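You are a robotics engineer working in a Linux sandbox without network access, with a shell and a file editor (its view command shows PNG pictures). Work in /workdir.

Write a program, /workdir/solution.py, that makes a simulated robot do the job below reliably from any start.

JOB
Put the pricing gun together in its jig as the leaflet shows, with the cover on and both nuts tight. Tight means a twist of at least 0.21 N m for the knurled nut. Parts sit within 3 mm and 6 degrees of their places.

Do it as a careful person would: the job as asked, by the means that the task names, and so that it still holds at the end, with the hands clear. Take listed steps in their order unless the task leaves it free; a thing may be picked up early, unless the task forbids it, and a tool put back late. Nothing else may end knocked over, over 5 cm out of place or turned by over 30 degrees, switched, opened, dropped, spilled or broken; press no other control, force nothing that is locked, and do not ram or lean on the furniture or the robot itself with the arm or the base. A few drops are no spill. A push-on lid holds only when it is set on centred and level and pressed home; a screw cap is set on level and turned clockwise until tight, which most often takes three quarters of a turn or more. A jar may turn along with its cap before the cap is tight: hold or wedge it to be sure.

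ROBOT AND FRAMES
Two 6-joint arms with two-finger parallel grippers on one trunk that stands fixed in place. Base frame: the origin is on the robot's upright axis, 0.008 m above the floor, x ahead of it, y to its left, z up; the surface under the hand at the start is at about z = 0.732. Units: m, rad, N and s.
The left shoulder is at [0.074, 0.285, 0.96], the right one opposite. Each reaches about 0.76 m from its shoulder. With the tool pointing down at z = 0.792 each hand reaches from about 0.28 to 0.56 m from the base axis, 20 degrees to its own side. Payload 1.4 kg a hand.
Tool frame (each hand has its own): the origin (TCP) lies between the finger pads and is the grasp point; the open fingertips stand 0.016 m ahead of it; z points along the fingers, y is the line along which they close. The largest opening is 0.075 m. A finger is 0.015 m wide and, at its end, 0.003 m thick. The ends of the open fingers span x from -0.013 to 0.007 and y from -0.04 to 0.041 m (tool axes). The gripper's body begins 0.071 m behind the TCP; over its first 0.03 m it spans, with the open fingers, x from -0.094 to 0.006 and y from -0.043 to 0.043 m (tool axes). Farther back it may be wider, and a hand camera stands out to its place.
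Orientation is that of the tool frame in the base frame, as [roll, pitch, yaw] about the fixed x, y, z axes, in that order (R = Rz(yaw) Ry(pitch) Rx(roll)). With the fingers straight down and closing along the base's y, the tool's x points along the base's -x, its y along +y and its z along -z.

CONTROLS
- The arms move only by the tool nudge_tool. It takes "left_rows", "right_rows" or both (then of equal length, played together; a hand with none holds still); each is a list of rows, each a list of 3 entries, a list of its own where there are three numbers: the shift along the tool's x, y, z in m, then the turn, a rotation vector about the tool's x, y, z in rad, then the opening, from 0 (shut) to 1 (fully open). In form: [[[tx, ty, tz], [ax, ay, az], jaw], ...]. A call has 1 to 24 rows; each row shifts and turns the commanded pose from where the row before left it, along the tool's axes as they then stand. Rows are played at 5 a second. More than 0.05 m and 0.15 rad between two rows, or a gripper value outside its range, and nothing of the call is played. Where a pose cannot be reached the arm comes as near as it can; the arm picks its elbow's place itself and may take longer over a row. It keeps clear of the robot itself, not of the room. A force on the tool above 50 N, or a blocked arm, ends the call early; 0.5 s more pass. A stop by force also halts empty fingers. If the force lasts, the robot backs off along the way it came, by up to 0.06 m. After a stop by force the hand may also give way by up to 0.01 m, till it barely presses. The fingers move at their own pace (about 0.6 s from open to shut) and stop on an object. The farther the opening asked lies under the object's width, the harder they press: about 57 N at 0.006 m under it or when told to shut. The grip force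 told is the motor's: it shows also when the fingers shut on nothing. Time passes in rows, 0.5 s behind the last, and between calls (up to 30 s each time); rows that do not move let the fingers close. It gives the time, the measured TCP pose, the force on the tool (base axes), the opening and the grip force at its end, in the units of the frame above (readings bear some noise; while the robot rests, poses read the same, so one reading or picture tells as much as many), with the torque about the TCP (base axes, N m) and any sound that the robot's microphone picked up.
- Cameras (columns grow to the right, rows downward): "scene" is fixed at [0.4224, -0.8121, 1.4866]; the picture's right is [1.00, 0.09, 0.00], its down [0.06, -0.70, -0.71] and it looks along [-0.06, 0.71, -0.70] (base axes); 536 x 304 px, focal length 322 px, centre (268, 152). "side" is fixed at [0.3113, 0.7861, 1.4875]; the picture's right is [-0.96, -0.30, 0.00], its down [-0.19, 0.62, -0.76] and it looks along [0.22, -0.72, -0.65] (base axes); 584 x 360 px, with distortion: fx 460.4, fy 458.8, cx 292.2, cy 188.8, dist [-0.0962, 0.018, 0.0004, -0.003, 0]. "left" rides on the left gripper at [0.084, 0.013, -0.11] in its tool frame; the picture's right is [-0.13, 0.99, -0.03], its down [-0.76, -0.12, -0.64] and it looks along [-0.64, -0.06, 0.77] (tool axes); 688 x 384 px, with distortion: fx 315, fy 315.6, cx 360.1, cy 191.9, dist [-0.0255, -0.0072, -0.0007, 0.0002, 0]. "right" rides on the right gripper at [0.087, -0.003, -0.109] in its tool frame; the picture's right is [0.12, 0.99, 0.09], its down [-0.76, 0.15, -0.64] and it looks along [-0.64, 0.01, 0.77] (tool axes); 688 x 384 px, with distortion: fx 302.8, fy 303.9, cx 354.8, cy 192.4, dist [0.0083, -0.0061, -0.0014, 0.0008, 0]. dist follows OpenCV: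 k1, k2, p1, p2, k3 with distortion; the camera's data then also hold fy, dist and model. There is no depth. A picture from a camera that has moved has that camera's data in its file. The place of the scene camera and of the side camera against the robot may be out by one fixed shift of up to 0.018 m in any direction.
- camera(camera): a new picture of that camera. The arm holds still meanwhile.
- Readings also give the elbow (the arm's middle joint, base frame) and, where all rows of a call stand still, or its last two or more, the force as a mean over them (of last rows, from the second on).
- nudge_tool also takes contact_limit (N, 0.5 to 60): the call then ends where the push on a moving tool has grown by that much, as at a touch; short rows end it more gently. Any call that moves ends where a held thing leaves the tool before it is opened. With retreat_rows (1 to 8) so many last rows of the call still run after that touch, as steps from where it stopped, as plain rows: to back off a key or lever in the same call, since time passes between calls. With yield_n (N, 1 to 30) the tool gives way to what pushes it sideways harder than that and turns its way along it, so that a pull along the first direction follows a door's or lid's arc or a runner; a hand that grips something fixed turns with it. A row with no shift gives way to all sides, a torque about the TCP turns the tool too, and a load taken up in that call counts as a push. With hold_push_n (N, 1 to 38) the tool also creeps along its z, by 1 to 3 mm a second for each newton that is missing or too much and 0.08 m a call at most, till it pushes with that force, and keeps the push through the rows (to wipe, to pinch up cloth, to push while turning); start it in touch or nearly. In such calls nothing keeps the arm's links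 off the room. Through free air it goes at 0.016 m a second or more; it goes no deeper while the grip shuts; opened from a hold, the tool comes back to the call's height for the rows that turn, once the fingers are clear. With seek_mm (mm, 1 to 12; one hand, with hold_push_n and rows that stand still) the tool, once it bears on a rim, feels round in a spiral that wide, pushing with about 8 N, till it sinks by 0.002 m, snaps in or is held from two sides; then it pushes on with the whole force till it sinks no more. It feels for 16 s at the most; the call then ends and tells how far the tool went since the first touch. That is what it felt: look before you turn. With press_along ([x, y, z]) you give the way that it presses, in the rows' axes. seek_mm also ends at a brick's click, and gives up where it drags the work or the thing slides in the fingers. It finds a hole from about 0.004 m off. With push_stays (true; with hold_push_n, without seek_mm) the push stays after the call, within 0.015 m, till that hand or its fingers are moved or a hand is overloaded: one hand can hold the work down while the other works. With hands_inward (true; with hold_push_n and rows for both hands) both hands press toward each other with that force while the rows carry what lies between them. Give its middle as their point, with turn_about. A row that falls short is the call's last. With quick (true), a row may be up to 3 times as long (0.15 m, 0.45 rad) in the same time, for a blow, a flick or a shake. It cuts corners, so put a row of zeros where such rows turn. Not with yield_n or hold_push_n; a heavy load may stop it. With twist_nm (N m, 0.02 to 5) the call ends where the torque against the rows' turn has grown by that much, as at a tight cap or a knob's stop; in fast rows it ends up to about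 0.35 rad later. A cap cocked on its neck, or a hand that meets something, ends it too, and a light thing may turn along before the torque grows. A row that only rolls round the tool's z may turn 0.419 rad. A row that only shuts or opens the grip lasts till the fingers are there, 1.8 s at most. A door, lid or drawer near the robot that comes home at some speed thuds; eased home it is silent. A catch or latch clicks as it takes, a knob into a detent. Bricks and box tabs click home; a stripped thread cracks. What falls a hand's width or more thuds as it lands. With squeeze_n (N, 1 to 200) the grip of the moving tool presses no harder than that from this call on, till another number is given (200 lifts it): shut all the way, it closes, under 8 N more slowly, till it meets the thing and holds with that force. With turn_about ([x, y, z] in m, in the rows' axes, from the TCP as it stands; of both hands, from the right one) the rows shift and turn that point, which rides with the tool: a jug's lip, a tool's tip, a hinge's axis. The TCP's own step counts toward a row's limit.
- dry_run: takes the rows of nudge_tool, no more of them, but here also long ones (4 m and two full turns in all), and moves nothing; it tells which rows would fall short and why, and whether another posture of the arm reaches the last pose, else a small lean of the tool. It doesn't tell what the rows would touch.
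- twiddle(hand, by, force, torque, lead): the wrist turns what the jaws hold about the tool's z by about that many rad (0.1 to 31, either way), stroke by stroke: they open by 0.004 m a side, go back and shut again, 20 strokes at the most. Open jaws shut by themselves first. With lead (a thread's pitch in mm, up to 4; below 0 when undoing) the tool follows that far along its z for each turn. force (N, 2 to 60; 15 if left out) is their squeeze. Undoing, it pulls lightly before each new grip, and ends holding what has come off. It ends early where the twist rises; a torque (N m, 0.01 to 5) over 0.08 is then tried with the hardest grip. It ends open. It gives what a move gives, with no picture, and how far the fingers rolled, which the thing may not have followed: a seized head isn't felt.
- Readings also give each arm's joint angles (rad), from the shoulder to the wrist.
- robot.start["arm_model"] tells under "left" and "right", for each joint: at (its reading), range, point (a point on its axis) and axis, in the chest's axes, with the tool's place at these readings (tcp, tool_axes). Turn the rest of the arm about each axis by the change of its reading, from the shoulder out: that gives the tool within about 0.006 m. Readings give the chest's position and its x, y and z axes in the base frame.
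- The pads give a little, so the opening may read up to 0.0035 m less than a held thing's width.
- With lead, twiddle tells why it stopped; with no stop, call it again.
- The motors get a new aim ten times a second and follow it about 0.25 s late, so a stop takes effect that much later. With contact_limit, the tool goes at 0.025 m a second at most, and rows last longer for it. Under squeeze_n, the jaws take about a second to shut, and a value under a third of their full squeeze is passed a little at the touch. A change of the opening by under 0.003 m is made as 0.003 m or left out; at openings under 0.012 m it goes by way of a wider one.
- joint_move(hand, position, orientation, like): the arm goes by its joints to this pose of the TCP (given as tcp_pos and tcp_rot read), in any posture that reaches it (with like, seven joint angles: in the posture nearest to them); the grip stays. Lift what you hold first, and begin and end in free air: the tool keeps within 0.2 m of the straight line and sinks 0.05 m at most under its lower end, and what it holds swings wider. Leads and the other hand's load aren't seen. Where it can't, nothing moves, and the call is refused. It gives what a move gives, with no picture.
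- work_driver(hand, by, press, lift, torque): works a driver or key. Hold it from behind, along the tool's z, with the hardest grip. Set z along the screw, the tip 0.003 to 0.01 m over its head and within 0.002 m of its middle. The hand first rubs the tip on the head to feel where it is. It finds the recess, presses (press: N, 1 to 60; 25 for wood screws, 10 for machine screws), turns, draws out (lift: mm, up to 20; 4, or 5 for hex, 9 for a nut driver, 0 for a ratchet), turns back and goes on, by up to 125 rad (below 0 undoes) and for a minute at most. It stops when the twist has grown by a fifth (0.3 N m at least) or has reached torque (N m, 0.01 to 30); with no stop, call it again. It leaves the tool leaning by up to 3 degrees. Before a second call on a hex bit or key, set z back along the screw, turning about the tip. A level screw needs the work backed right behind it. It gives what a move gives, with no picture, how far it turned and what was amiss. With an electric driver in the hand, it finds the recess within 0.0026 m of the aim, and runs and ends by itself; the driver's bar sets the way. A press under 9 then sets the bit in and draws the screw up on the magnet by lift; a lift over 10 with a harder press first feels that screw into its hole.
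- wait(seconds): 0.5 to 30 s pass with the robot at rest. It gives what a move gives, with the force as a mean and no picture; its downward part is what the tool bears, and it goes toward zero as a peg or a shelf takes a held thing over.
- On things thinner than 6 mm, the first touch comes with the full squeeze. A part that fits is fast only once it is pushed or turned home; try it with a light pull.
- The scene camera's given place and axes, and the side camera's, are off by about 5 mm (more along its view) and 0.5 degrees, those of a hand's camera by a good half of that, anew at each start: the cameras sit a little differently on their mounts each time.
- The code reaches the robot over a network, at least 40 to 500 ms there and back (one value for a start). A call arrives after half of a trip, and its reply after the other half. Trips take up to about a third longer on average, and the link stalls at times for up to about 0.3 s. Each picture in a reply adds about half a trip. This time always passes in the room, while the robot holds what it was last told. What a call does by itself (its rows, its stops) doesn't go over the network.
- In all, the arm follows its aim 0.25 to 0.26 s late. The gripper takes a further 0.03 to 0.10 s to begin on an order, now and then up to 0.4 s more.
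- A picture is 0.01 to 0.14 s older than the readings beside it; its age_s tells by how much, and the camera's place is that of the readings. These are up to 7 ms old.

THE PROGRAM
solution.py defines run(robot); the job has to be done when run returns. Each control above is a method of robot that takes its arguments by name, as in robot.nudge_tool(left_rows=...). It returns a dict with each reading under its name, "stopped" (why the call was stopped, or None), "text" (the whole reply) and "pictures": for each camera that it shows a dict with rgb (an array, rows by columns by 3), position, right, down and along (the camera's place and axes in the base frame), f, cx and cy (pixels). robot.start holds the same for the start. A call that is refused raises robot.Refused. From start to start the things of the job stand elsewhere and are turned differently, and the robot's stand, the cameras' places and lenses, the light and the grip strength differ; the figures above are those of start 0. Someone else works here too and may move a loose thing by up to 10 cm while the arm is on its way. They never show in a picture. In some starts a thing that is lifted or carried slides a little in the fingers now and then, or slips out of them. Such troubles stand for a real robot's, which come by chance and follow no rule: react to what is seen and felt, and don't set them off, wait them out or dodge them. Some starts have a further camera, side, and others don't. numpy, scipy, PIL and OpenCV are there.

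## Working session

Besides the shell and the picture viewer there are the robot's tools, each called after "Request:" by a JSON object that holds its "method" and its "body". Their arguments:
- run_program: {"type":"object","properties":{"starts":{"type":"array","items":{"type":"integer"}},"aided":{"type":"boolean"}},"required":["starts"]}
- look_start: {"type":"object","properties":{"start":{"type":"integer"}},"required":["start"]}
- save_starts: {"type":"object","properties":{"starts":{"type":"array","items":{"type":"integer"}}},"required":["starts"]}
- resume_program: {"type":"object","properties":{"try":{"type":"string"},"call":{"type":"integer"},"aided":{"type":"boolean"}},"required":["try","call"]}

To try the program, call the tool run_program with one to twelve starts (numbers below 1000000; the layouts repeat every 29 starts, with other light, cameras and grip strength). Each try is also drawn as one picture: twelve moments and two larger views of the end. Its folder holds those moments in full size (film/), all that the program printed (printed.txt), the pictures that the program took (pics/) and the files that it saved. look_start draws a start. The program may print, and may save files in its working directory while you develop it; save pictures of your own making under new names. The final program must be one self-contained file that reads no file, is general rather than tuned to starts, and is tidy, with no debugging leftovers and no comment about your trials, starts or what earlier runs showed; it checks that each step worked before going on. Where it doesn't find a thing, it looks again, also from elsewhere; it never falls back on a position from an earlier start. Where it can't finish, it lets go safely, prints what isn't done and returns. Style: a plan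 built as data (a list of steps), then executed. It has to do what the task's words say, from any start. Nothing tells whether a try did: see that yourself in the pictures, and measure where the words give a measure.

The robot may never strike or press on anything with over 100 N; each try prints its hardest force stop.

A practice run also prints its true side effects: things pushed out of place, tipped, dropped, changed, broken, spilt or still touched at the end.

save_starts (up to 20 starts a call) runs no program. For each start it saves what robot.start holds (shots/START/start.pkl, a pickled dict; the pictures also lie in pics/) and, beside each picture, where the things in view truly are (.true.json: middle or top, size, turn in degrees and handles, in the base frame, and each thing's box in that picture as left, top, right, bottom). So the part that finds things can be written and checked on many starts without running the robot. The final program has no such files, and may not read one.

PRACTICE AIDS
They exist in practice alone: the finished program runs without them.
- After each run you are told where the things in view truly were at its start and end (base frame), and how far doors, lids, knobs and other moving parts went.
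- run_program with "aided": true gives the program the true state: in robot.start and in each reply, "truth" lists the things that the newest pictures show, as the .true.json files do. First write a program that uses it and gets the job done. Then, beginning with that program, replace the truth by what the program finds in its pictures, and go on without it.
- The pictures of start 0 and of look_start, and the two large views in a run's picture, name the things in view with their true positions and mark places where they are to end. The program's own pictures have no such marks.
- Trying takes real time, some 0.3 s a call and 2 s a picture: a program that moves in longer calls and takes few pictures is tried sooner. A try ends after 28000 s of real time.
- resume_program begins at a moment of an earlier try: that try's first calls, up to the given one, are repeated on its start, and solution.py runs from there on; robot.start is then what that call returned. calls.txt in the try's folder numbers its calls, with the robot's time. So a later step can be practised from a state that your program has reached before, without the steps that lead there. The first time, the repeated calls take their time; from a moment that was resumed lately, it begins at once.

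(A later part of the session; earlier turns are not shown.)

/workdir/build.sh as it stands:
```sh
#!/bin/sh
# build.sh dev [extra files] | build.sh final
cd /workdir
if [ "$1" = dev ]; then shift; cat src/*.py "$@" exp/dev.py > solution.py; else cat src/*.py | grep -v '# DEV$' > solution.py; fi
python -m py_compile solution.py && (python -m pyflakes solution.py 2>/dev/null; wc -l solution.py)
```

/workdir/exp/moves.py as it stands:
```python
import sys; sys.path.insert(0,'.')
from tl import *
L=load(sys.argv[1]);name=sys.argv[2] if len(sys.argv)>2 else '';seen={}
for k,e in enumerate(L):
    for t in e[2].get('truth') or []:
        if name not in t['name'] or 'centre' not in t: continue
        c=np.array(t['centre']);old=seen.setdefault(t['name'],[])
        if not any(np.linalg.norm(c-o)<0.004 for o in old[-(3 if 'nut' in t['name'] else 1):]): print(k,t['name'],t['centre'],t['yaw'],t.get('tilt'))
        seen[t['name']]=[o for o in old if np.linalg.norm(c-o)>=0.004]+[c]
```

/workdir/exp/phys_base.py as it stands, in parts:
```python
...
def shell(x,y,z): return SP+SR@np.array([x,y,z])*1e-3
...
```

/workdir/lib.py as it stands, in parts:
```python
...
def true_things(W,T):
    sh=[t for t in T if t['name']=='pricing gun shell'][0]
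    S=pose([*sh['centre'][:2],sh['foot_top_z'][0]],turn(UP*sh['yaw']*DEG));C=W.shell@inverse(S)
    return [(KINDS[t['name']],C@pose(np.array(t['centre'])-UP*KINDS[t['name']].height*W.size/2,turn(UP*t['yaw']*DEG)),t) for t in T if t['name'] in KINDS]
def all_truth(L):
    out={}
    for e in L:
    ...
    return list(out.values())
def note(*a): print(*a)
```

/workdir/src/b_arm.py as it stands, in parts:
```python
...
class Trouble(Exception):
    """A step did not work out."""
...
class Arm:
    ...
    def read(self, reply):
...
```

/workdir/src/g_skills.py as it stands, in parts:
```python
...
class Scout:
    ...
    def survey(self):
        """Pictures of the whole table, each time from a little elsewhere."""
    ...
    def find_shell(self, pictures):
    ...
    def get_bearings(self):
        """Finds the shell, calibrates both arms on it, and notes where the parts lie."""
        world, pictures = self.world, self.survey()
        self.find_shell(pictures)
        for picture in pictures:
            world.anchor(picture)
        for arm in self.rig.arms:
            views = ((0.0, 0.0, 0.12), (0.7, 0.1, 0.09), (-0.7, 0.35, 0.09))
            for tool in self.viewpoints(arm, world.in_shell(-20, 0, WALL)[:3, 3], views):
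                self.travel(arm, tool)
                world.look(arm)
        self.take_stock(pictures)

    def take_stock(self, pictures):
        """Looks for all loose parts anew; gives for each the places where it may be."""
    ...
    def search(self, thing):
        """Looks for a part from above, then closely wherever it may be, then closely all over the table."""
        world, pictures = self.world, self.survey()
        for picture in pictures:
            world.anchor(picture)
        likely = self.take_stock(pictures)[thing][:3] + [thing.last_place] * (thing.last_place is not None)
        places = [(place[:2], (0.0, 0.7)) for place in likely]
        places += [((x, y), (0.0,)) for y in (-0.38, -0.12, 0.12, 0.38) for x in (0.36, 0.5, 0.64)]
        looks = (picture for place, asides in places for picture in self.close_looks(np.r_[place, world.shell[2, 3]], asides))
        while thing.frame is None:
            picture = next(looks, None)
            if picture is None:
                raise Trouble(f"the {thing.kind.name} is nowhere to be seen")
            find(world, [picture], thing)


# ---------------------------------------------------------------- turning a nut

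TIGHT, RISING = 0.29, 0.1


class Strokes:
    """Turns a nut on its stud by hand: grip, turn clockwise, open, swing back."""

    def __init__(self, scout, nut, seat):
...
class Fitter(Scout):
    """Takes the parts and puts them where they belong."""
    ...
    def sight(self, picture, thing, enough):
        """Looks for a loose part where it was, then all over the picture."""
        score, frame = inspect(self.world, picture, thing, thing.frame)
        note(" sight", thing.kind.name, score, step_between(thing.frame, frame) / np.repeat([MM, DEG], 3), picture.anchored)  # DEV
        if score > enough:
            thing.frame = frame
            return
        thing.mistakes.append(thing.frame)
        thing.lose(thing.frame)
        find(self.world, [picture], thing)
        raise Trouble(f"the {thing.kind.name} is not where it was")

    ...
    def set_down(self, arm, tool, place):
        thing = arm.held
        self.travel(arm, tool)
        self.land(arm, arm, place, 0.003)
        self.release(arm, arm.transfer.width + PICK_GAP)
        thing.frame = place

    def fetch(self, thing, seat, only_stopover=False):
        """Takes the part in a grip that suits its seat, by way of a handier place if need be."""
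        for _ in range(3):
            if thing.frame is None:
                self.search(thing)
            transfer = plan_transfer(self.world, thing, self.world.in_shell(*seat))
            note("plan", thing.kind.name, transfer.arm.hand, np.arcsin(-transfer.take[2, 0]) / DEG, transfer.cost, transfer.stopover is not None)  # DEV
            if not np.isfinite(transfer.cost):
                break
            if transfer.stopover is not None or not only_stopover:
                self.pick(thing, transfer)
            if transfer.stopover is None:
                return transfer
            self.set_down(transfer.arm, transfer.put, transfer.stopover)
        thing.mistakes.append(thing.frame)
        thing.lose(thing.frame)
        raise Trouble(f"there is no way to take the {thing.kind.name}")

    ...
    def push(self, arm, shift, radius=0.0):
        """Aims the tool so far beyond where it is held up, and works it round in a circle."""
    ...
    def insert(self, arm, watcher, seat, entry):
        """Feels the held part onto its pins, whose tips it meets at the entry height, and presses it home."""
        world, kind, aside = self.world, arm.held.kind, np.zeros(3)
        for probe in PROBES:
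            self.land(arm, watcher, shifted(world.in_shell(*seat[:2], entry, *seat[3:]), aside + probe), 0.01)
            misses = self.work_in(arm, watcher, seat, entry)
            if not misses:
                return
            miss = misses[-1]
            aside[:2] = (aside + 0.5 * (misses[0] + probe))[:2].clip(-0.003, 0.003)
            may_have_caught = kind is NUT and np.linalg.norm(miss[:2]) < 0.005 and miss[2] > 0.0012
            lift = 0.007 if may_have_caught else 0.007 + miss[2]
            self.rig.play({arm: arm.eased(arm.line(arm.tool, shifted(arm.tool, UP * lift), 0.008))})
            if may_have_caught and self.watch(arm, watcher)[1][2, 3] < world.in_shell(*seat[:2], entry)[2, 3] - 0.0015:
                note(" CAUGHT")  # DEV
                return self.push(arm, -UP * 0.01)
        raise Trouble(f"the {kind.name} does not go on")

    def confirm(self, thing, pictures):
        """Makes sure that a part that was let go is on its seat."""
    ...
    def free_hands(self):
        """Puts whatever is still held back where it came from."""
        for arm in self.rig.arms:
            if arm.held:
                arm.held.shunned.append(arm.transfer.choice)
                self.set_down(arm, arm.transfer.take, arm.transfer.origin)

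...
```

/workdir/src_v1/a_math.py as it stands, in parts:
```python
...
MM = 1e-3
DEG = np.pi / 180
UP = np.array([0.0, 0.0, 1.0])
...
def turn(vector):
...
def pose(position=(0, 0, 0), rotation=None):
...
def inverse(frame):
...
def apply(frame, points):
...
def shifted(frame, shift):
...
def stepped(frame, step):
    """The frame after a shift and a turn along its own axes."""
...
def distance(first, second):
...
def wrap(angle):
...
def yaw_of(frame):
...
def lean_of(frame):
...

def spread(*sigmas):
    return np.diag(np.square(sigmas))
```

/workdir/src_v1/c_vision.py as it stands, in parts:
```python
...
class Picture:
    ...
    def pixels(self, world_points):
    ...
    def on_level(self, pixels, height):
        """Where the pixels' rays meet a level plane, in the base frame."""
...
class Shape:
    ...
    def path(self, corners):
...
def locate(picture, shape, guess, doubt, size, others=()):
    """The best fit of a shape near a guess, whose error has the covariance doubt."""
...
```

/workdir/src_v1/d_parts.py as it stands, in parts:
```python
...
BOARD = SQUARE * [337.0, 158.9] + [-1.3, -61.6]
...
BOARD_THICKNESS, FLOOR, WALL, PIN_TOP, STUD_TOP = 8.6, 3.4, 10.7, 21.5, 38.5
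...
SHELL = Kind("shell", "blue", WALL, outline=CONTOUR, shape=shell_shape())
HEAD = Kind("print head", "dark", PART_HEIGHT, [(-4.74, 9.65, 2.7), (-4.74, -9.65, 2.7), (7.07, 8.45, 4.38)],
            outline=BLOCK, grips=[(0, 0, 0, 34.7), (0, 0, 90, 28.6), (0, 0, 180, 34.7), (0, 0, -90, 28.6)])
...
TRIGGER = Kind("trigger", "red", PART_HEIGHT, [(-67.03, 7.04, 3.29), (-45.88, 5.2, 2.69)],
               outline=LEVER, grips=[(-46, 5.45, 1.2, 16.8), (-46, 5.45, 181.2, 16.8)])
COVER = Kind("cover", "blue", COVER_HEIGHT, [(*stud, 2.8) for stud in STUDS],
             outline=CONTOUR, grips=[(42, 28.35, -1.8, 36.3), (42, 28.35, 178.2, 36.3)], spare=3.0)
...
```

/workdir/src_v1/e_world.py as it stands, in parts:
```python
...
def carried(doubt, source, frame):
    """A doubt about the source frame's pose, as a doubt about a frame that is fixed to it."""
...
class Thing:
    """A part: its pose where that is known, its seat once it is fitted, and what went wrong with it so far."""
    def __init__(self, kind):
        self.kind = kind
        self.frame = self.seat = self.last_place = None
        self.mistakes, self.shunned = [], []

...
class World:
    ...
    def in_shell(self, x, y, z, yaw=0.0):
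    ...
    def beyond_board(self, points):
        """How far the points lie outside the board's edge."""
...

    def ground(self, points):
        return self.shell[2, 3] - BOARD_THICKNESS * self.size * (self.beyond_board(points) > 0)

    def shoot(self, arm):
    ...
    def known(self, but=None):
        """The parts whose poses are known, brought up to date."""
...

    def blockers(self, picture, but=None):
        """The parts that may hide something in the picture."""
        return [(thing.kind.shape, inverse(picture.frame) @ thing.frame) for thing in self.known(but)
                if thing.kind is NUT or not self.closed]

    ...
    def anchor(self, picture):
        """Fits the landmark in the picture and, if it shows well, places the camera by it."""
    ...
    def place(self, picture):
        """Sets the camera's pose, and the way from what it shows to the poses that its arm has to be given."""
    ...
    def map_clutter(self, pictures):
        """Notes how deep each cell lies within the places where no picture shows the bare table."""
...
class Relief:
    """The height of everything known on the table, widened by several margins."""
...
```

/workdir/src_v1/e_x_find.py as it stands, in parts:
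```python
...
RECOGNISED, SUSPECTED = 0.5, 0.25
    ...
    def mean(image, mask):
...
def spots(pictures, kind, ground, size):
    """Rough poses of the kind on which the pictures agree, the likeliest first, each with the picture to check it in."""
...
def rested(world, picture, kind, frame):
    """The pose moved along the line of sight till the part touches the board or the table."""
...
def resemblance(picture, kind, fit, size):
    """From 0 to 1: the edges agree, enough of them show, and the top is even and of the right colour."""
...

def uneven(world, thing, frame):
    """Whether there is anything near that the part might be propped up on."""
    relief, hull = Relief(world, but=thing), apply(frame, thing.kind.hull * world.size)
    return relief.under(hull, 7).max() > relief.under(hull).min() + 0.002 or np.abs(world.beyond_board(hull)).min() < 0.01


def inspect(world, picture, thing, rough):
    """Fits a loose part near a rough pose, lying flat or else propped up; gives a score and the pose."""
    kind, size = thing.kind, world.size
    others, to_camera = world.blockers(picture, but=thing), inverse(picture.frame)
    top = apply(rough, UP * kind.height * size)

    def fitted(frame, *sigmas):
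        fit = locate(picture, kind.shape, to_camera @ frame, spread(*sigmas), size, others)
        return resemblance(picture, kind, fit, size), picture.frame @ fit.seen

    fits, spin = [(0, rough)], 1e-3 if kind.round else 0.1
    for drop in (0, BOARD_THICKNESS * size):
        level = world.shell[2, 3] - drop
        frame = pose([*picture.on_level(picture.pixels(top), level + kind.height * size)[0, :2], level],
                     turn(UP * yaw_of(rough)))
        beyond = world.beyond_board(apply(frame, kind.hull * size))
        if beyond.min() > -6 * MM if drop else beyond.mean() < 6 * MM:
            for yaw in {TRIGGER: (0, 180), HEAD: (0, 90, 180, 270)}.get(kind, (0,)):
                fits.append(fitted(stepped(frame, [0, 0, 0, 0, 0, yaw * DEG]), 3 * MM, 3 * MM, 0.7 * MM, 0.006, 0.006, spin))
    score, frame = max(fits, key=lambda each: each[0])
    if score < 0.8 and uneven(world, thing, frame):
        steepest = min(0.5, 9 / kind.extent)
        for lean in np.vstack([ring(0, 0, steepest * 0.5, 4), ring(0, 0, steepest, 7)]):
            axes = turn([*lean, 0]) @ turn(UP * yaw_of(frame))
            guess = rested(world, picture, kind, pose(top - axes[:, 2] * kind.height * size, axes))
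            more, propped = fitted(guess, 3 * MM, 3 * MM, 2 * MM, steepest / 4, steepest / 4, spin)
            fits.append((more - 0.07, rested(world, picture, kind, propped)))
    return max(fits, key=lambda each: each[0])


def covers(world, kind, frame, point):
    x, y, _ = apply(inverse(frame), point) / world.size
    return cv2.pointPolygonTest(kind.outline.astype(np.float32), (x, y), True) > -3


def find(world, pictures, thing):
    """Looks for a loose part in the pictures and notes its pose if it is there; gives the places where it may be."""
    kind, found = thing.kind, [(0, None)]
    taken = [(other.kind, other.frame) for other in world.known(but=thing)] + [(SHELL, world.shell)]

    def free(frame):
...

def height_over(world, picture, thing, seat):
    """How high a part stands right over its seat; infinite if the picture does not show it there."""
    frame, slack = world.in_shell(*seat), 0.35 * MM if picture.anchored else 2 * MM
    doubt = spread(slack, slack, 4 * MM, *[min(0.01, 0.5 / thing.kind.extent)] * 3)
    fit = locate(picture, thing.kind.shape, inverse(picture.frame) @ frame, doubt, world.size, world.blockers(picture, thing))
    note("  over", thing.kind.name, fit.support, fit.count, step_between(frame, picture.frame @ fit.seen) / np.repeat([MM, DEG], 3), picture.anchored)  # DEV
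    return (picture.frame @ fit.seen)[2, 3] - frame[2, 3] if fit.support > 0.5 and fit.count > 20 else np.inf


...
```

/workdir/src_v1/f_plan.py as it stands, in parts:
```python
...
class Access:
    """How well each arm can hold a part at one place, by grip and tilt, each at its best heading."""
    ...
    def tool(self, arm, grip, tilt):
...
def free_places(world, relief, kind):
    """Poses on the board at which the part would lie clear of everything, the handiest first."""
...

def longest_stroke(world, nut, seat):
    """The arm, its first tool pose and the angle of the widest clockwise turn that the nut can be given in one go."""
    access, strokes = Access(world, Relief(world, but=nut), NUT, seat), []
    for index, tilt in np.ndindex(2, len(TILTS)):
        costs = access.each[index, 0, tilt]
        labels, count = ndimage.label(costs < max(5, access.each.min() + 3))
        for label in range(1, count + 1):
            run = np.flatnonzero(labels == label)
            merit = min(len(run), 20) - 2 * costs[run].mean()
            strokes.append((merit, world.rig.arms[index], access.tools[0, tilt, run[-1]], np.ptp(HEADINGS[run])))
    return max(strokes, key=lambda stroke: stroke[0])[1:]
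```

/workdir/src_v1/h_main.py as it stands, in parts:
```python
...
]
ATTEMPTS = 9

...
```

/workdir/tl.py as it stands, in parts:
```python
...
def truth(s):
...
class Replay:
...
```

```bash
cd /workdir && export OMP_NUM_THREADS=1 && python - <<'E'
p='src/e_x_find.py';s=open(p).read()
old=s[s.index('def uneven('):s.index('def height_over')]
new='''def inspect(world, picture, thing, rough):
    """Fits a loose part near a rough pose: flat, across the board's edge, or else propped up; gives a score and the pose."""
    kind, size = thing.kind, world.size
    others, to_camera = world.blockers(picture, but=thing), inverse(picture.frame)
    top, spin = apply(rough, UP * kind.height * size), 1e-3 if kind.round else 0.1
    play = MM if picture.anchored else 2 * MM

    def fitted(frame, heading, *sigmas):
        pivot = pose(apply(frame, UP * kind.height * size), turn(UP * heading))
        doubt = carried(spread(3 * MM, 3 * MM, *sigmas, spin), pivot, frame)
        fit = locate(picture, kind.shape, to_camera @ frame, doubt, size, others)
        return resemblance(picture, kind, fit, size), picture.frame @ fit.seen

    def propped(heading, lean, sideways, handicap):
        axes = turn(turn(UP * heading)[:, 1] * lean) @ turn(UP * yaw_of(flat))
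        guess = rested(world, picture, kind, pose(top - axes[:, 2] * kind.height * size, axes))
        score, frame = fitted(guess, heading, 2 * MM, sideways, steepest / 6)
        return (score - handicap) * (lean_of(frame) > steepest / 4), rested(world, picture, kind, frame)

    fits = [(0, rough)]
    for drop in (0, BOARD_THICKNESS * size):
        level = world.shell[2, 3] - drop
        flat = pose([*picture.on_level(picture.pixels(top), level + kind.height * size)[0, :2], level], turn(UP * yaw_of(rough)))
        beyond = world.beyond_board(apply(flat, kind.hull * size))
        if beyond.min() > -7 * play if drop else beyond.mean() < 5 * play:
            for yaw in {TRIGGER: (0, 180), HEAD: (0, 90, 180, 270)}.get(kind, (0,)):
                fits.append(fitted(stepped(flat, [0, 0, 0, 0, 0, yaw * DEG]), 0, 0.7 * play, 0.006, 0.006))
    score, flat = best_of(fits)
    beyond, steepest = world.beyond_board(apply(flat, kind.hull * size)), min(BOARD_THICKNESS / kind.extent, 0.7)
    if score < 0.85 and kind.extent > 10 and beyond.min() < 5 * play and beyond.mean() > -9 * play:
        fits += [propped(world.outward(flat[:3, 3]), share * steepest, 0.02, 0.05) for share in (0.35, 0.6, 0.85)]
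    if best_of(fits)[0] < 0.55 and kind.extent > 10:
        fits += [propped(heading, 0.8 * steepest, steepest / 4, 0.15) for heading in np.arange(6) * np.pi / 3]
    return best_of(fits)


def covers(world, kind, frame, point):
    x, y, _ = apply(inverse(frame), point) / world.size
    return cv2.pointPolygonTest(kind.outline.astype(np.float32), (x, y), True) > -3


def find(world, pictures, thing):
    """Looks for a loose part in the pictures and notes its pose if it is there; gives the places where it may be."""
    kind, found = thing.kind, [(0, None)]

    def rivals(frame):
        return [other for other in world.known(but=thing) if covers(world, other.kind, other.frame, frame[:3, 3])]

    def free(frame, score):
        return not (covers(world, SHELL, world.shell, frame[:3, 3])
                    or any(other.kind is kind or other.score > score for other in rivals(frame)))

    for match, rough, picture in islice((spot for spot in spots(pictures, kind, world.shell[2, 3], world.size)
                                         if free(spot[1], 0.72)), 5):
        bonus = 0.6 * min(match, 0.3) - 0.18
        if found[0][0] > 0.9 + bonus:
            break
        score, frame = inspect(world, picture, thing, rough)
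        score += bonus - 0.08 * sum(distance(frame, old) < 0.012 for old in thing.mistakes)
        if free(frame, score):
            found = sorted(found + [(score, frame)], key=lambda each: -each[0])
    if found[0][0] > RECOGNISED:
        for other in rivals(found[0][1]):
            other.frame = None
        thing.score, thing.frame = found[0]
    note("find", kind.name, [round(float(s), 2) for s, _ in found[:3]], None if found[0][1] is None else (found[0][1][:3, 3] * 1e3, round(yaw_of(found[0][1]) / DEG), round(lean_of(found[0][1]) / DEG)))  # DEV
    return [frame[:3, 3] for score, frame in found if score > SUSPECTED]


'''
s=s.replace(old,new);open(p,'w').write(s)

p='src/a_math.py';s=open(p).read()
s=s.replace('''def spread(''','''def best_of(scored):
    return max(scored, key=lambda each: each[0])


def spread(''');open(p,'w').write(s)

p='src/e_world.py';s=open(p).read()
s=s.replace("        self.mistakes, self.shunned = [], []","        self.score, self.mistakes, self.shunned = 0.0, [], []")
s=s.replace('''    def ground(self, points):''','''    def outward(self, point):
        """The heading that leads off the board across the edge nearest to the point."""
        flat = apply(inverse(self.shell), point)[:2] / self.size
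        return yaw_of(self.shell) + np.argmax(np.r_[flat - BOARD[2], BOARD[0] - flat]) * np.pi / 2

    def ground(self, points):''');open(p,'w').write(s)

p='src/f_plan.py';s=open(p).read()
s=s.replace('''def longest_stroke(''','''def spare_place(world, arm):
    """A tool pose and a place at which the arm can put down what it holds: a free one, or else where it lay."""
    kind, transfer, relief = arm.held.kind, arm.transfer, Relief(world, but=arm.held)
    places = (Access(world, relief, kind, frame) for frame in free_places(world, relief, kind))
    options = [(-place.costs[transfer.choice], place.tool(*transfer.choice), place.frame) for place in places]
    return best_of(options + [(-8, transfer.take, transfer.origin)])[1:]


def longest_stroke(''')
s=s.replace("return max(strokes, key=lambda stroke: stroke[0])[1:]","return best_of(strokes)[1:]")
open(p,'w').write(s)

p='src/g_skills.py';s=open(p).read()
old=s[s.index('        self.take_stock(pictures)\n\n    def take_stock'):s.index('        places = [(place[:2]')]
new='''        for thing in world.things:
            thing.frame = None
        self.take_stock(pictures)

    def take_stock(self, pictures):
        """Looks for the parts whose places are not known; gives for each the places where it may be."""
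        for picture in pictures:
            self.world.place(picture)
        suspects = {thing: find(self.world, pictures, thing) for thing in self.world.missing()}
        self.world.map_clutter(pictures)
        return suspects

    def search(self, thing):
        """Looks for a part from above, then closely wherever it may be, then closely all over the table."""
        world, pictures = self.world, self.survey()
        for picture in pictures:
            world.anchor(picture)
        likely = self.take_stock(pictures)[thing][:3] + [thing.last_place] * (thing.last_place is not None)
'''
s=s.replace(old,new)
s=s.replace('''            find(world, [picture], thing)


# ---------------------------------------------------------------- turning''','''            find(world, [picture], thing)

    def find_all(self):
        for _ in self.world.things:
            for thing in self.world.missing()[:1]:
                self.search(thing)
        if self.world.missing():
            raise Trouble("the parts cannot be told apart")


# ---------------------------------------------------------------- turning''')
s=s.replace('''            if thing.frame is None:
                self.search(thing)
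            transfer =''','''            self.find_all()
            transfer =''')
s=s.replace("            thing.frame = frame\n            return\n","            thing.score, thing.frame = score, frame\n            return\n")
s=s.replace("        thing.frame = place\n","        thing.score, thing.frame = 1.0, place\n")
s=s.replace('''"""Puts whatever is still held back where it came from."""''','''"""Puts down whatever is still held."""''')
s=s.replace("self.set_down(arm, arm.transfer.take, arm.transfer.origin)","self.set_down(arm, *spare_place(self.world, arm))")
s=s.replace('''                return self.push(arm, -UP * 0.01)
''','''                return self.push(arm, -UP * 0.01)
            if len(misses) == 4 and miss[2] > 0.006:
                break
''')
open(p,'w').write(s)
p='src/e_world.py';s=open(p).read()
s=s.replace('''    def blockers(self''','''    def missing(self):
        return [thing for thing in self.things if thing not in self.known()]

    def blockers(self''');open(p,'w').write(s)
E
cat > exp/ev.py <<'E'
"""ev.py RUN...: survey detection and sight accuracy against truth."""
import sys,re; sys.path.insert(0,'.')
import lib
from lib import *
lib.note=lambda *a:None
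def setup(run):
    r=Replay(run);f=Fitter(r);return r,f,f.world
def shot(r,f,k):
    j=max(i for i in range(k+1) if 'left_tcp_pos' in r.L[i][2])
    for a in f.rig.arms: a.read(r.L[j][2])
    r.k=k-1;return f.world.shoot(f.rig.arms[r.L[k][1]['camera']=='right'])
def bearings(r,f):
    W=f.world;ks=[k for k,e in enumerate(r.L) if e[0]=='camera'];P=[shot(r,f,k) for k in ks[:8]]
    f.find_shell(P)
    for p in P: W.anchor(p)
    for k in ks[8:14]: W.anchor(shot(r,f,k))
    return P
def mid(W,kind,fr): return apply(fr,UP*kind.height*W.size/2)
def true_at(W,r,k):
    sh=[t for t in all_truth(r.L[:27]) if t['name']=='pricing gun shell']
    return true_things(W,sh+[t for t in (all_truth(r.L[:27]) if k is None else r.L[k][2]['truth']) if t['name']!='pricing gun shell'])
def err(W,kind,fr,T):
    c=[(np.linalg.norm(mid(W,kind,fr)-mid(W,kind,g)),g,t) for kk,g,t in T if kk is kind];d,g,t=min(c,key=lambda x:x[0])
    return (mid(W,kind,fr)-mid(W,kind,g))*1e3,lean_of(fr)/DEG-t['tilt'],0 if kind.round else wrap(yaw_of(fr)-yaw_of(g))/DEG,t['tilt']
if __name__=='__main__':
  rnd=np.random.default_rng(0)
  for run in sys.argv[1:]:
    r,f,W=setup(run);P=bearings(r,f);f.take_stock(P);T=true_at(W,r,None);out=[]
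    for t in W.things:
        if t.frame is None: out.append('MISSING '+t.kind.name);continue
        e,l,y,tt=err(W,t.kind,t.frame,T)
        if np.linalg.norm(e)>8 or abs(l)>4 or abs(y)>6 or tt>3: out.append('%s %.2f %s lean %+.0f/%d yaw %.0f'%(t.kind.name,t.score,e.round(),l,tt,y))
    print(run,out,flush=True);n=0
    for line in open(f'runs/{run}/dbg.txt'):
        m=re.match(r'(\d+)  sight ([a-z ]+) ',line)
        if not m: continue
        k=int(m[1]);T=true_at(W,r,k);kind=[t.kind for t in W.things if t.kind.name==m[2]][0]
        W.things=[Thing(kk) for kk,g,t in T]
        for t,(kk,g,_) in zip(W.things,T):
            t.frame=g
            if kk is COVER and distance(g,W.in_shell(0,0,WALL))<0.012: t.seat=(0,0,WALL,0)
        p=shot(r,f,k);W.anchor(p);c=[t for t in W.things if t.kind is kind]
        if not c: continue
        th=min(c,key=lambda t:np.linalg.norm(p.pixels(t.frame[:3,3])-[350,130]));s,fr=inspect(W,p,th,shifted(th.frame,rnd.normal(size=3)*[.002,.002,0]));e,l,y,tt=err(W,kind,fr,T);n+=1
        if np.linalg.norm(e)>5 or abs(l)>3 or abs(y)>4 or s<0.5 or tt>3: print('   ',k,kind.name,'%.2f'%s,e.round(1),'lean %+.0f/%d yaw %.0f'%(l,tt,y),p.anchored,flush=True)
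    print('    sights',n)
E
(python exp/ev.py 018_start61 018_start62 018_start63 018_start64 015_start60 > v/ev1.txt 2>&1 &  python exp/ev.py 011_start6 011_start14 011_start16 011_start21 011_start23 011_start26 011_start27 010_start0 > v/ev2.txt 2>&1; wait); cat v/ev1.txt v/ev2.txt
```

```text
018_start61 []
    112 guide roller 0.49 [ 2.1 -1.2 -0.6] lean +0/0 yaw 0 True
    126 guide roller 0.48 [-2.1  0.7 -0.1] lean +0/0 yaw 0 True
    190 nut 0.95 [ 0.9 -4.6 -2.1] lean +0/0 yaw 0 False
    192 nut 0.44 [ 1.4 -4.9 -2.6] lean +0/0 yaw 0 False
    251 nut 0.85 [ 5.5 -1.4 -0.2] lean +0/0 yaw 0 True
    327 nut 0.74 [-0.1 -4.9 -2. ] lean +0/0 yaw 0 False
    sights 29
018_start62 ['MISSING print head']
    77 ink roller 0.90 [-1.7 -4.1 -3.7] lean +0/0 yaw 0 False
    130 guide roller 0.64 [-3.1 -4.3 -2.8] lean +0/0 yaw 0 False
    132 guide roller 0.61 [-3.6 -5.  -4.6] lean +0/0 yaw 0 False
    179 trigger 0.57 [-11.   -3.3  -8.5] lean -12/12 yaw -1 True
    181 trigger 0.73 [-4.6 -0.4 -2.3] lean -6/12 yaw -1 True
    268 trigger 0.39 [-1.7 -3.5  3.5] lean -85/90 yaw 8 True
    297 trigger 0.58 [-4.8 -0.5  2.4] lean -90/90 yaw -173 True
    300 trigger 0.49 [ 0.5 -0.8  2.8] lean -90/90 yaw 7 True
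    303 trigger 0.35 [-4.1 -4.1  6.7] lean -82/90 yaw 8 True
    350 trigger 0.30 [-3.7  2.7  2.5] lean -90/90 yaw 5 True
    352 trigger 0.32 [-0.6 -2.2  3. ] lean -87/90 yaw 7 False
    354 trigger 0.44 [-2.9 -3.1 11.2] lean -82/90 yaw 7 True
    sights 25
018_start63 []
    30 nut 0.49 [ 1.  -4.2 -1.4] lean +0/0 yaw 0 False
    60 ink roller 1.00 [ 7.7 -7.   1.4] lean +0/0 yaw 0 False
    62 ink roller 0.90 [ 6.9 -5.6  2.4] lean +0/0 yaw 0 False
    128 guide roller 0.41 [ 0.5 -1.7 -0.3] lean +0/0 yaw 0 True
    sights 22
018_start64 ['label roll 0.78 [-3. -0.  0.] lean -0/19 yaw 0']
    67 feed wheel 0.69 [-3.8 -4.2 -1.3] lean +0/0 yaw 0 False
    83 label roll 0.94 [-7.  -0.2  0.5] lean -0/19 yaw 0 False
    85 label roll 0.90 [-6.5  1.   0.3] lean -0/19 yaw 0 False
    234 nut 0.46 [0.6 1.3 0. ] lean +0/0 yaw 0 True
    sights 22
015_start60 []
    107 feed wheel 0.49 [-0.2 -3.   2.6] lean +0/0 yaw 0 False
    178 guide roller 0.45 [-1.3 -1.2 -1.1] lean +0/0 yaw 0 True
    sights 32
011_start6 ['label roll 0.71 [-3. -0.  0.] lean -0/19 yaw 0', 'print head 0.56 [3. 2. 2.] lean +7/0 yaw 2']
    sights 0
011_start14 ['feed wheel 0.82 [-2. -1. -0.] lean +0/30 yaw 0']
    sights 0
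011_start16 ['print head 0.83 [-1.  1.  0.] lean -0/15 yaw -1', 'nut 0.82 [-1. -2.  3.] lean +1/20 yaw 0']
    sights 0
011_start21 ['label roll 0.91 [-3. -2. -1.] lean -0/13 yaw 0']
    sights 0
011_start23 ['label roll 0.75 [ 2. -1. -0.] lean -0/18 yaw 0']
    sights 0
011_start26 ['MISSING feed wheel']
    sights 0
011_start27 ['print head 0.82 [-2.  1. -1.] lean +0/13 yaw 2']
    sights 0
010_start0 ['print head 0.87 [-2.  3.  0.] lean -1/16 yaw -0']
    sights 0
```

```bash
cd /workdir && sed -i 's/^ATTEMPTS = 9/ATTEMPTS = 10/' src/h_main.py && ./build.sh dev
cat > sm.sh <<'E'
#!/bin/sh
# sm.sh RUN: short digest
for d in runs/$1_*; do echo "== $d $(grep -c TRY $d/dbg.txt) tries"; grep -E "TROUBLE|SLID|CAUGHT|TIGHT|real s|strokes|!!" $d/dbg.txt | sed -E 's/TIGHT \[.*(( +[-0-9.]+){3}) *\]/TIGHT\1/; s/ +/ /g' | cut -c1-110 | tr '\n' '|'; echo; done
E
chmod +x sm.sh
```

```text
1828 solution.py
```

Request:
{"method": "run_program", "body": {"starts": [65,66,67,68,69,70,71,72,73,74], "aided": true}}

```text
start 65: the program ran to its end; ended at 536 s after 340 calls; force stops 0; side effects: none; picture: runs/020_start65/film.png
truly, at the start (base frame, m): price label roll middle [0.494, -0.202, 0.754], turned -154.0 degrees; guide roller middle [0.625, -0.296, 0.754], turned 52.0 degrees; feed wheel middle [0.621, -0.24, 0.754], turned 43.0 degrees; ink roller middle [0.529, -0.275, 0.754], turned 18.0 degrees; print head middle [0.533, 0.309, 0.754], turned -95.0 degrees; trigger lever middle [0.441, 0.222, 0.754], turned -56.0 degrees; pricing gun cover middle [0.346, 0.145, 0.753], turned -98.0 degrees; knurled nut middle [0.414, -0.171, 0.75], turned -93.0 degrees; knurled nut middle [0.362, -0.286, 0.75], turned 87.0 degrees; spray bottle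 middle [0.522, -0.5, 0.87], turned -138.0 degrees; pricing gun parts board middle [0.443, -0.006, 0.743], turned -85.0 degrees; pricing gun shell middle [0.504, -0.002, 0.763], turned -85.0 degrees
truly, at the end (base frame, m): price label roll middle [0.537, 0.018, 0.758], turned -141.0 degrees; guide roller middle [0.534, 0.067, 0.758], turned 105.0 degrees; ink roller middle [0.456, 0.1, 0.758], turned 53.0 degrees; print head middle [0.499, 0.09, 0.758], turned -85.0 degrees; trigger lever middle [0.486, -0.035, 0.758], turned -83.0 degrees; pricing gun cover middle [0.505, -0.002, 0.764], turned -86.0 degrees; knurled nut middle [0.538, -0.097, 0.78], turned 12.0 degrees; knurled nut middle [0.504, 0.051, 0.78], turned -78.0 degrees; spray bottle middle [0.522, -0.5, 0.87], turned -138.0 degrees; pricing gun parts board middle [0.443, -0.006, 0.743], turned -85.0 degrees; pricing gun shell middle [0.505, -0.002, 0.763], turned -86.0 degrees
find the jig and the parts
lay the nuts ready
fit the print head
fit the ink roller
fit the feed wheel
fit the label roll
fit the guide roller
fit the trigger
  the trigger lies otherwise than it seemed
put the cover on
  the cover is not where it was
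screw on the nut at the head
screw on the nut at the handle
take the hands clear
The pricing gun is together, with both nuts tight.

start 66: the program ran to its end; ended at 560 s after 311 calls; force stops 0; side effects: none; picture: runs/020_start66/film.png
truly, at the start (base frame, m): price label roll middle [0.428, -0.183, 0.769], turned -11.0 degrees; guide roller middle [0.463, -0.279, 0.769], turned 106.0 degrees; feed wheel middle [0.526, -0.312, 0.769], turned -15.0 degrees; ink roller middle [0.616, -0.26, 0.76], turned 106.0 degrees; print head middle [0.607, 0.185, 0.769], turned 168.0 degrees; trigger lever middle [0.506, 0.27, 0.769], turned 57.0 degrees; pricing gun cover middle [0.356, 0.175, 0.768], turned -100.0 degrees; knurled nut middle [0.589, -0.168, 0.765], turned 63.0 degrees; knurled nut middle [0.589, -0.3, 0.765], turned 56.0 degrees; pricing gun parts board middle [0.443, 0.017, 0.758], turned -92.0 degrees; pricing gun shell middle [0.507, 0.013, 0.778], turned -92.0 degrees
truly, at the end (base frame, m): price label roll middle [0.544, 0.031, 0.773], turned 7.0 degrees; guide roller middle [0.546, 0.081, 0.773], turned 155.0 degrees; feed wheel middle [0.472, 0.082, 0.773], turned 3.0 degrees; ink roller middle [0.47, 0.125, 0.773], turned 174.0 degrees; print head middle [0.513, 0.108, 0.773], turned -91.0 degrees; trigger lever middle [0.483, -0.018, 0.773], turned -91.0 degrees; pricing gun cover middle [0.508, 0.013, 0.78], turned -93.0 degrees; knurled nut middle [0.513, 0.069, 0.796], turned -32.0 degrees; knurled nut middle [0.53, -0.088, 0.796], turned 63.0 degrees; pricing gun parts board middle [0.443, 0.017, 0.758], turned -92.0 degrees; pricing gun shell middle [0.507, 0.013, 0.778], turned -93.0 degrees
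find the jig and the parts
lay the nuts ready
fit the print head
fit the ink roller
fit the feed wheel
fit the label roll
fit the guide roller
fit the trigger
put the cover on
screw on the nut at the head
screw on the nut at the handle
take the hands clear
The pricing gun is together, with both nuts tight.

start 67: the program ran to its end; ended at 539 s after 303 calls; force stops 0; side effects: none; picture: runs/020_start67/film.png
truly, at the start (base frame, m): price label roll middle [0.52, -0.197, 0.759], turned -31.0 degrees; guide roller middle [0.334, -0.225, 0.759], turned 1.0 degrees; feed wheel middle [0.44, -0.215, 0.759], turned 50.0 degrees; ink roller middle [0.522, -0.112, 0.759], turned 27.0 degrees; print head middle [0.473, 0.368, 0.759], turned 166.0 degrees; trigger lever middle [0.394, 0.311, 0.759], turned -44.0 degrees; pricing gun cover middle [0.298, 0.189, 0.757], turned -93.0 degrees; knurled nut middle [0.28, -0.224, 0.755], turned 142.0 degrees; knurled nut middle [0.414, -0.149, 0.755], turned 97.0 degrees; pricing gun parts board middle [0.381, 0.066, 0.748], turned -89.0 degrees; pricing gun shell middle [0.44, 0.066, 0.767], turned -89.0 degrees; pen pot middle [0.692, 0.077, 0.789], turned 64.0 degrees; spray bottle middle [0.366, 0.565, 0.875], turned 58.0 degrees
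truly, at the end (base frame, m): price label roll middle [0.474, 0.083, 0.762], turned -51.0 degrees; feed wheel middle [0.405, 0.127, 0.762], turned 91.0 degrees; print head middle [0.442, 0.153, 0.762], turned -89.0 degrees; trigger lever middle [0.421, 0.035, 0.762], turned -88.0 degrees; pricing gun cover middle [0.442, 0.064, 0.768], turned -90.0 degrees; knurled nut middle [0.467, -0.028, 0.783], turned 54.0 degrees; knurled nut middle [0.443, 0.116, 0.783], turned 130.0 degrees; spray bottle middle [0.366, 0.565, 0.875], turned 58.0 degrees; pricing gun parts board middle [0.382, 0.065, 0.748], turned -89.0 degrees; pricing gun shell middle [0.441, 0.065, 0.767], turned -89.0 degrees
find the jig and the parts
lay the nuts ready
fit the print head
fit the ink roller
fit the feed wheel
fit the label roll
fit the guide roller
fit the trigger
put the cover on
screw on the nut at the head
screw on the nut at the handle
take the hands clear
The pricing gun is together, with both nuts tight.

start 68: the program ran to its end; ended at 440 s after 278 calls; force stops 0; side effects: none; picture: runs/020_start68/film.png
truly, at the start (base frame, m): price label roll middle [0.535, -0.299, 0.76], turned -60.0 degrees; guide roller middle [0.457, -0.241, 0.76], turned -95.0 degrees; feed wheel middle [0.323, -0.236, 0.76], turned -62.0 degrees; ink roller middle [0.47, -0.352, 0.76], turned -128.0 degrees; print head middle [0.428, 0.175, 0.76], turned 15.0 degrees; trigger lever middle [0.524, 0.225, 0.76], turned 170.0 degrees; pricing gun cover middle [0.321, 0.1, 0.758], turned -104.0 degrees; knurled nut middle [0.334, -0.403, 0.748], turned 171.0 degrees; knurled nut middle [0.554, -0.209, 0.756], turned -59.0 degrees; pricing gun parts board middle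 [0.405, -0.047, 0.75], turned -88.0 degrees; pricing gun shell middle [0.465, -0.046, 0.768], turned -88.0 degrees; pen pot middle [0.392, 0.403, 0.79], turned 179.0 degrees; spray bottle middle [0.702, -0.121, 0.876], turned -71.0 degrees
truly, at the end (base frame, m): price label roll middle [0.499, -0.026, 0.764], turned -110.0 degrees; guide roller middle [0.497, 0.021, 0.764], turned -63.0 degrees; print head middle [0.464, 0.044, 0.764], turned -86.0 degrees; trigger lever middle [0.445, -0.077, 0.764], turned -87.0 degrees; pricing gun cover middle [0.467, -0.045, 0.77], turned -88.0 degrees; knurled nut middle [0.494, -0.139, 0.785], turned -155.0 degrees; knurled nut middle [0.467, 0.006, 0.785], turned -114.0 degrees; pen pot middle [0.392, 0.403, 0.79], turned 179.0 degrees; pricing gun parts board middle [0.406, -0.047, 0.75], turned -88.0 degrees; pricing gun shell middle [0.466, -0.046, 0.768], turned -88.0 degrees
find the jig and the parts
lay the nuts ready
fit the print head
fit the ink roller
fit the feed wheel
fit the label roll
fit the guide roller
fit the trigger
put the cover on
screw on the nut at the head
screw on the nut at the handle
take the hands clear
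The pricing gun is together, with both nuts tight.

start 69: the program ran to its end; ended at 1387 s after 782 calls; force stops 0; side effects: none; picture: runs/020_start69/film.png
truly, at the start (base frame, m): price label roll middle [0.452, -0.133, 0.763], turned 28.0 degrees; guide roller middle [0.421, -0.167, 0.763], turned 133.0 degrees; feed wheel middle [0.383, -0.234, 0.763], turned -104.0 degrees; ink roller middle [0.573, -0.261, 0.754], turned 170.0 degrees; print head middle [0.609, 0.175, 0.763], turned -76.0 degrees; trigger lever middle [0.481, 0.351, 0.763], turned -55.0 degrees; pricing gun cover middle [0.382, 0.244, 0.761], turned -99.0 degrees; knurled nut middle [0.649, -0.114, 0.75], turned 134.0 degrees; knurled nut middle [0.525, -0.072, 0.759], turned 18.0 degrees; pricing gun parts board middle [0.455, 0.097, 0.752], turned -91.0 degrees; pricing gun shell middle [0.519, 0.095, 0.772], turned -91.0 degrees
truly, at the end (base frame, m): price label roll middle [0.555, 0.114, 0.767], turned 88.0 degrees; guide roller middle [0.556, 0.163, 0.767], turned 133.0 degrees; feed wheel middle [0.482, 0.163, 0.767], turned -24.0 degrees; print head middle [0.523, 0.189, 0.767], turned -90.0 degrees; trigger lever middle [0.495, 0.063, 0.767], turned -90.0 degrees; pricing gun cover middle [0.519, 0.094, 0.773], turned -92.0 degrees; knurled nut middle [0.523, 0.15, 0.79], turned 74.0 degrees; knurled nut middle [0.565, 0.12, 0.79], turned 142.0 degrees; pricing gun parts board middle [0.456, 0.098, 0.752], turned -91.0 degrees; pricing gun shell middle [0.519, 0.095, 0.772], turned -91.0 degrees; pen pot middle [0.552, 0.645, 0.792], turned -112.0 degrees
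find the jig and the parts
lay the nuts ready
  the nut is not where it was
fit the print head
fit the ink roller
fit the feed wheel
fit the label roll
fit the guide roller
fit the trigger
put the cover on
screw on the nut at the head
  the nut is not on its seat
  the nut is nowhere to be seen
  the nut is nowhere to be seen
  the nut is nowhere to be seen
screw on the nut at the handle
  the nut is not where it was
  the nut is nowhere to be seen
  the nut is nowhere to be seen
  the nut is nowhere to be seen
  the nut is nowhere to be seen
  the nut is nowhere to be seen
  the nut is nowhere to be seen
  the nut is nowhere to be seen
  the nut is nowhere to be seen
  the nut is nowhere to be seen
Not done: screw on the nut at the handle

start 70: the program ran to its end; ended at 668 s after 383 calls; force stops 0; side effects: none; picture: runs/020_start70/film.png
truly, at the start (base frame, m): price label roll middle [0.419, -0.372, 0.758], turned -86.0 degrees; guide roller middle [0.609, -0.13, 0.758], turned -175.0 degrees; feed wheel middle [0.392, -0.122, 0.766], turned -175.0 degrees; ink roller middle [0.631, -0.196, 0.758], turned 53.0 degrees; print head middle [0.588, 0.234, 0.766], turned -17.0 degrees; trigger lever middle [0.502, 0.248, 0.766], turned 138.0 degrees; pricing gun cover middle [0.372, 0.173, 0.765], turned -100.0 degrees; knurled nut middle [0.603, -0.322, 0.754], turned 111.0 degrees; knurled nut middle [0.525, -0.184, 0.763], turned -29.0 degrees; spray bottle middle [0.398, 0.556, 0.882], turned 144.0 degrees; pricing gun parts board middle [0.449, 0.033, 0.756], turned -94.0 degrees; pricing gun shell middle [0.51, 0.027, 0.775], turned -94.0 degrees
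truly, at the end (base frame, m): price label roll middle [0.546, 0.043, 0.77], turned -41.0 degrees; guide roller middle [0.55, 0.091, 0.77], turned -108.0 degrees; feed wheel middle [0.479, 0.095, 0.77], turned -104.0 degrees; print head middle [0.519, 0.119, 0.77], turned -96.0 degrees; trigger lever middle [0.485, -0.002, 0.77], turned -94.0 degrees; pricing gun cover middle [0.51, 0.026, 0.776], turned -94.0 degrees; knurled nut middle [0.518, 0.08, 0.792], turned -144.0 degrees; knurled nut middle [0.528, -0.072, 0.792], turned 11.0 degrees; spray bottle middle [0.398, 0.556, 0.882], turned 144.0 degrees; pricing gun parts board middle [0.449, 0.033, 0.756], turned -94.0 degrees; pricing gun shell middle [0.51, 0.027, 0.775], turned -95.0 degrees
find the jig and the parts
lay the nuts ready
fit the print head
fit the ink roller
fit the feed wheel
fit the label roll
fit the guide roller
  the guide roller is not where it was
fit the trigger
put the cover on
screw on the nut at the head
screw on the nut at the handle
take the hands clear
The pricing gun is together, with both nuts tight.

start 71: the program ran to its end; ended at 502 s after 347 calls; force stops 0; side effects: none; picture: runs/020_start71/film.png
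truly, at the start (base frame, m): price label roll middle [0.405, -0.156, 0.761], turned -59.0 degrees; guide roller middle [0.523, -0.195, 0.761], turned -8.0 degrees; feed wheel middle [0.602, -0.119, 0.753], turned -71.0 degrees; ink roller middle [0.385, -0.241, 0.761], turned 68.0 degrees; print head middle [0.474, 0.2, 0.761], turned -1.0 degrees; trigger lever middle [0.474, 0.301, 0.761], turned -8.0 degrees; pricing gun cover middle [0.279, 0.084, 0.76], turned -82.0 degrees; knurled nut middle [0.593, -0.293, 0.749], turned -20.0 degrees; knurled nut middle [0.592, -0.178, 0.749], turned -52.0 degrees; pricing gun parts board middle [0.405, -0.003, 0.751], turned -87.0 degrees; pricing gun shell middle [0.466, -0.001, 0.77], turned -87.0 degrees
truly, at the end (base frame, m): price label roll middle [0.5, 0.02, 0.765], turned -46.0 degrees; guide roller middle [0.498, 0.068, 0.765], turned 19.0 degrees; feed wheel middle [0.427, 0.063, 0.765], turned -46.0 degrees; ink roller middle [0.421, 0.103, 0.765], turned 130.0 degrees; print head middle [0.464, 0.091, 0.765], turned -87.0 degrees; trigger lever middle [0.446, -0.033, 0.765], turned -86.0 degrees; pricing gun cover middle [0.467, -0.001, 0.771], turned -88.0 degrees; knurled nut middle [0.497, -0.096, 0.787], turned -8.0 degrees; knurled nut middle [0.467, 0.053, 0.787], turned -61.0 degrees; pricing gun shell middle [0.467, -0.001, 0.77], turned -88.0 degrees; pricing gun parts board middle [0.405, -0.003, 0.751], turned -87.0 degrees; pricing gun leaflet middle [0.724, 0.329, 0.874], turned -92.0 degrees
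find the jig and the parts
lay the nuts ready
fit the print head
fit the ink roller
fit the feed wheel
fit the label roll
fit the guide roller
fit the trigger
put the cover on
screw on the nut at the head
screw on the nut at the handle
take the hands clear
The pricing gun is together, with both nuts tight.

start 72: the program ran to its end; ended at 610 s after 415 calls; force stops 0; side effects: none; picture: runs/020_start72/film.png
truly, at the start (base frame, m): price label roll middle [0.53, -0.395, 0.76], turned 23.0 degrees; guide roller middle [0.351, -0.308, 0.769], turned -176.0 degrees; feed wheel middle [0.568, -0.215, 0.766], turned -55.0 degrees; ink roller middle [0.347, -0.166, 0.769], turned 170.0 degrees; print head middle [0.572, 0.178, 0.769], turned -165.0 degrees; trigger lever middle [0.459, 0.217, 0.769], turned -82.0 degrees; pricing gun cover middle [0.358, 0.226, 0.768], turned 91.0 degrees; knurled nut middle [0.465, -0.336, 0.765], turned 142.0 degrees; knurled nut middle [0.398, -0.411, 0.757], turned 111.0 degrees; pricing gun parts board middle [0.423, -0.015, 0.758], turned -97.0 degrees; pricing gun shell middle [0.484, -0.024, 0.778], turned -97.0 degrees
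truly, at the end (base frame, m): price label roll middle [0.52, -0.01, 0.773], turned 114.0 degrees; feed wheel middle [0.455, 0.046, 0.773], turned 52.0 degrees; ink roller middle [0.456, 0.086, 0.773], turned -136.0 degrees; print head middle [0.496, 0.068, 0.773], turned -98.0 degrees; trigger lever middle [0.459, -0.052, 0.773], turned -96.0 degrees; pricing gun cover middle [0.485, -0.025, 0.779], turned -97.0 degrees; knurled nut middle [0.498, -0.123, 0.795], turned 40.0 degrees; knurled nut middle [0.494, 0.029, 0.795], turned 34.0 degrees; spray bottle middle [0.421, 0.504, 0.885], turned 102.0 degrees; pricing gun parts board middle [0.423, -0.016, 0.758], turned -97.0 degrees; pricing gun shell middle [0.484, -0.024, 0.778], turned -97.0 degrees
find the jig and the parts
lay the nuts ready
fit the print head
fit the ink roller
  the ink roller is not where it was
fit the feed wheel
fit the label roll
fit the guide roller
fit the trigger
put the cover on
  the cover slipped out of the fingers
screw on the nut at the head
screw on the nut at the handle
take the hands clear
The pricing gun is together, with both nuts tight.

start 73: the program ran to its end; ended at 866 s after 577 calls; force stops 0; side effects: none; picture: runs/020_start73/film.png
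truly, at the start (base frame, m): price label roll middle [0.394, -0.254, 0.761], turned 146.0 degrees; guide roller middle [0.638, -0.294, 0.752], turned 152.0 degrees; feed wheel middle [0.602, -0.344, 0.752], turned -79.0 degrees; ink roller middle [0.555, -0.335, 0.752], turned -52.0 degrees; print head middle [0.569, 0.204, 0.761], turned 31.0 degrees; trigger lever middle [0.47, 0.265, 0.761], turned 120.0 degrees; pricing gun cover middle [0.339, 0.283, 0.759], turned -90.0 degrees; knurled nut middle [0.636, -0.219, 0.748], turned 67.0 degrees; knurled nut middle [0.437, -0.187, 0.757], turned -86.0 degrees; pricing gun parts board middle [0.455, 0.018, 0.75], turned -88.0 degrees; pricing gun shell middle [0.517, 0.019, 0.769], turned -88.0 degrees
truly, at the end (base frame, m): price label roll middle [0.551, 0.037, 0.765], turned 148.0 degrees; guide roller middle [0.55, 0.086, 0.765], turned -166.0 degrees; feed wheel middle [0.479, 0.083, 0.765], turned -78.0 degrees; ink roller middle [0.475, 0.123, 0.765], turned -71.0 degrees; print head middle [0.517, 0.11, 0.765], turned -89.0 degrees; trigger lever middle [0.496, -0.014, 0.765], turned -88.0 degrees; pricing gun cover middle [0.518, 0.019, 0.771], turned -90.0 degrees; knurled nut middle [0.546, -0.078, 0.787], turned -51.0 degrees; knurled nut middle [0.519, 0.072, 0.787], turned 177.0 degrees; pen pot middle [0.516, 0.487, 0.79], turned 58.0 degrees; pricing gun parts board middle [0.456, 0.018, 0.75], turned -88.0 degrees; pricing gun shell middle [0.518, 0.018, 0.769], turned -89.0 degrees
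find the jig and the parts
lay the nuts ready
fit the print head
fit the ink roller
fit the feed wheel
fit the label roll
fit the guide roller
fit the trigger
put the cover on
  the cover does not go on
  the cover lies otherwise than it seemed
  the fingers did not close on the cover
screw on the nut at the head
screw on the nut at the handle
take the hands clear
The pricing gun is together, with both nuts tight.

start 74: the program ran to its end; ended at 719 s after 406 calls; force stops 0; side effects: none; picture: runs/020_start74/film.png
truly, at the start (base frame, m): price label roll middle [0.456, -0.222, 0.752], turned -153.0 degrees; guide roller middle [0.351, -0.35, 0.743], turned 103.0 degrees; feed wheel middle [0.274, -0.263, 0.752], turned 165.0 degrees; ink roller middle [0.292, -0.197, 0.752], turned -167.0 degrees; print head middle [0.542, 0.18, 0.749], turned -156.0 degrees; trigger lever middle [0.391, 0.298, 0.752], turned 98.0 degrees; pricing gun cover middle [0.293, 0.192, 0.75], turned -96.0 degrees; knurled nut middle [0.526, -0.126, 0.74], turned 170.0 degrees; knurled nut middle [0.407, -0.305, 0.741], turned -21.0 degrees; pricing gun parts board middle [0.356, 0.044, 0.741], turned -96.0 degrees; pricing gun shell middle [0.416, 0.036, 0.76], turned -96.0 degrees; yellow t-shirt middle [0.629, -0.33, 0.77], its own corners (two of the hem, then the upper outer ends) [[0.547, -0.311, 0.735], [0.639, -0.303, 0.735], [0.635, -0.432, 0.734], [0.58, -0.25, 0.734]], the middle of its top edge [0.709, -0.408, 0.74], 17% lying open; spray bottle middle [0.71, -0.079, 0.868], turned 23.0 degrees
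truly, at the end (base frame, m): price label roll middle [0.452, 0.05, 0.756], turned -147.0 degrees; guide roller middle [0.457, 0.097, 0.756], turned 168.0 degrees; feed wheel middle [0.387, 0.104, 0.756], turned -11.0 degrees; ink roller middle [0.387, 0.144, 0.756], turned 117.0 degrees; print head middle [0.428, 0.125, 0.756], turned -97.0 degrees; trigger lever middle [0.391, 0.007, 0.756], turned -96.0 degrees; pricing gun cover middle [0.417, 0.036, 0.762], turned -97.0 degrees; knurled nut middle [0.425, 0.088, 0.777], turned -65.0 degrees; knurled nut middle [0.43, -0.062, 0.777], turned 115.0 degrees; pen pot middle [0.312, 0.585, 0.782], turned -74.0 degrees; pricing gun parts board middle [0.356, 0.044, 0.741], turned -96.0 degrees; pricing gun shell middle [0.416, 0.036, 0.76], turned -97.0 degrees; yellow t-shirt middle [0.629, -0.33, 0.77], its own corners (two of the hem, then the upper outer ends) [[0.547, -0.311, 0.735], [0.639, -0.303, 0.735], [0.635, -0.432, 0.734], [0.58, -0.25, 0.734]], the middle of its top edge [0.709, -0.408, 0.74], 17% lying open
find the jig and the parts
lay the nuts ready
fit the print head
fit the ink roller
  the fingers did not close on the ink roller
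fit the feed wheel
  the fingers did not close on the feed wheel
fit the label roll
fit the guide roller
fit the trigger
put the cover on
  the cover slipped out of the fingers
screw on the nut at the head
screw on the nut at the handle
take the hands clear
The pricing gun is together, with both nuts tight.
```

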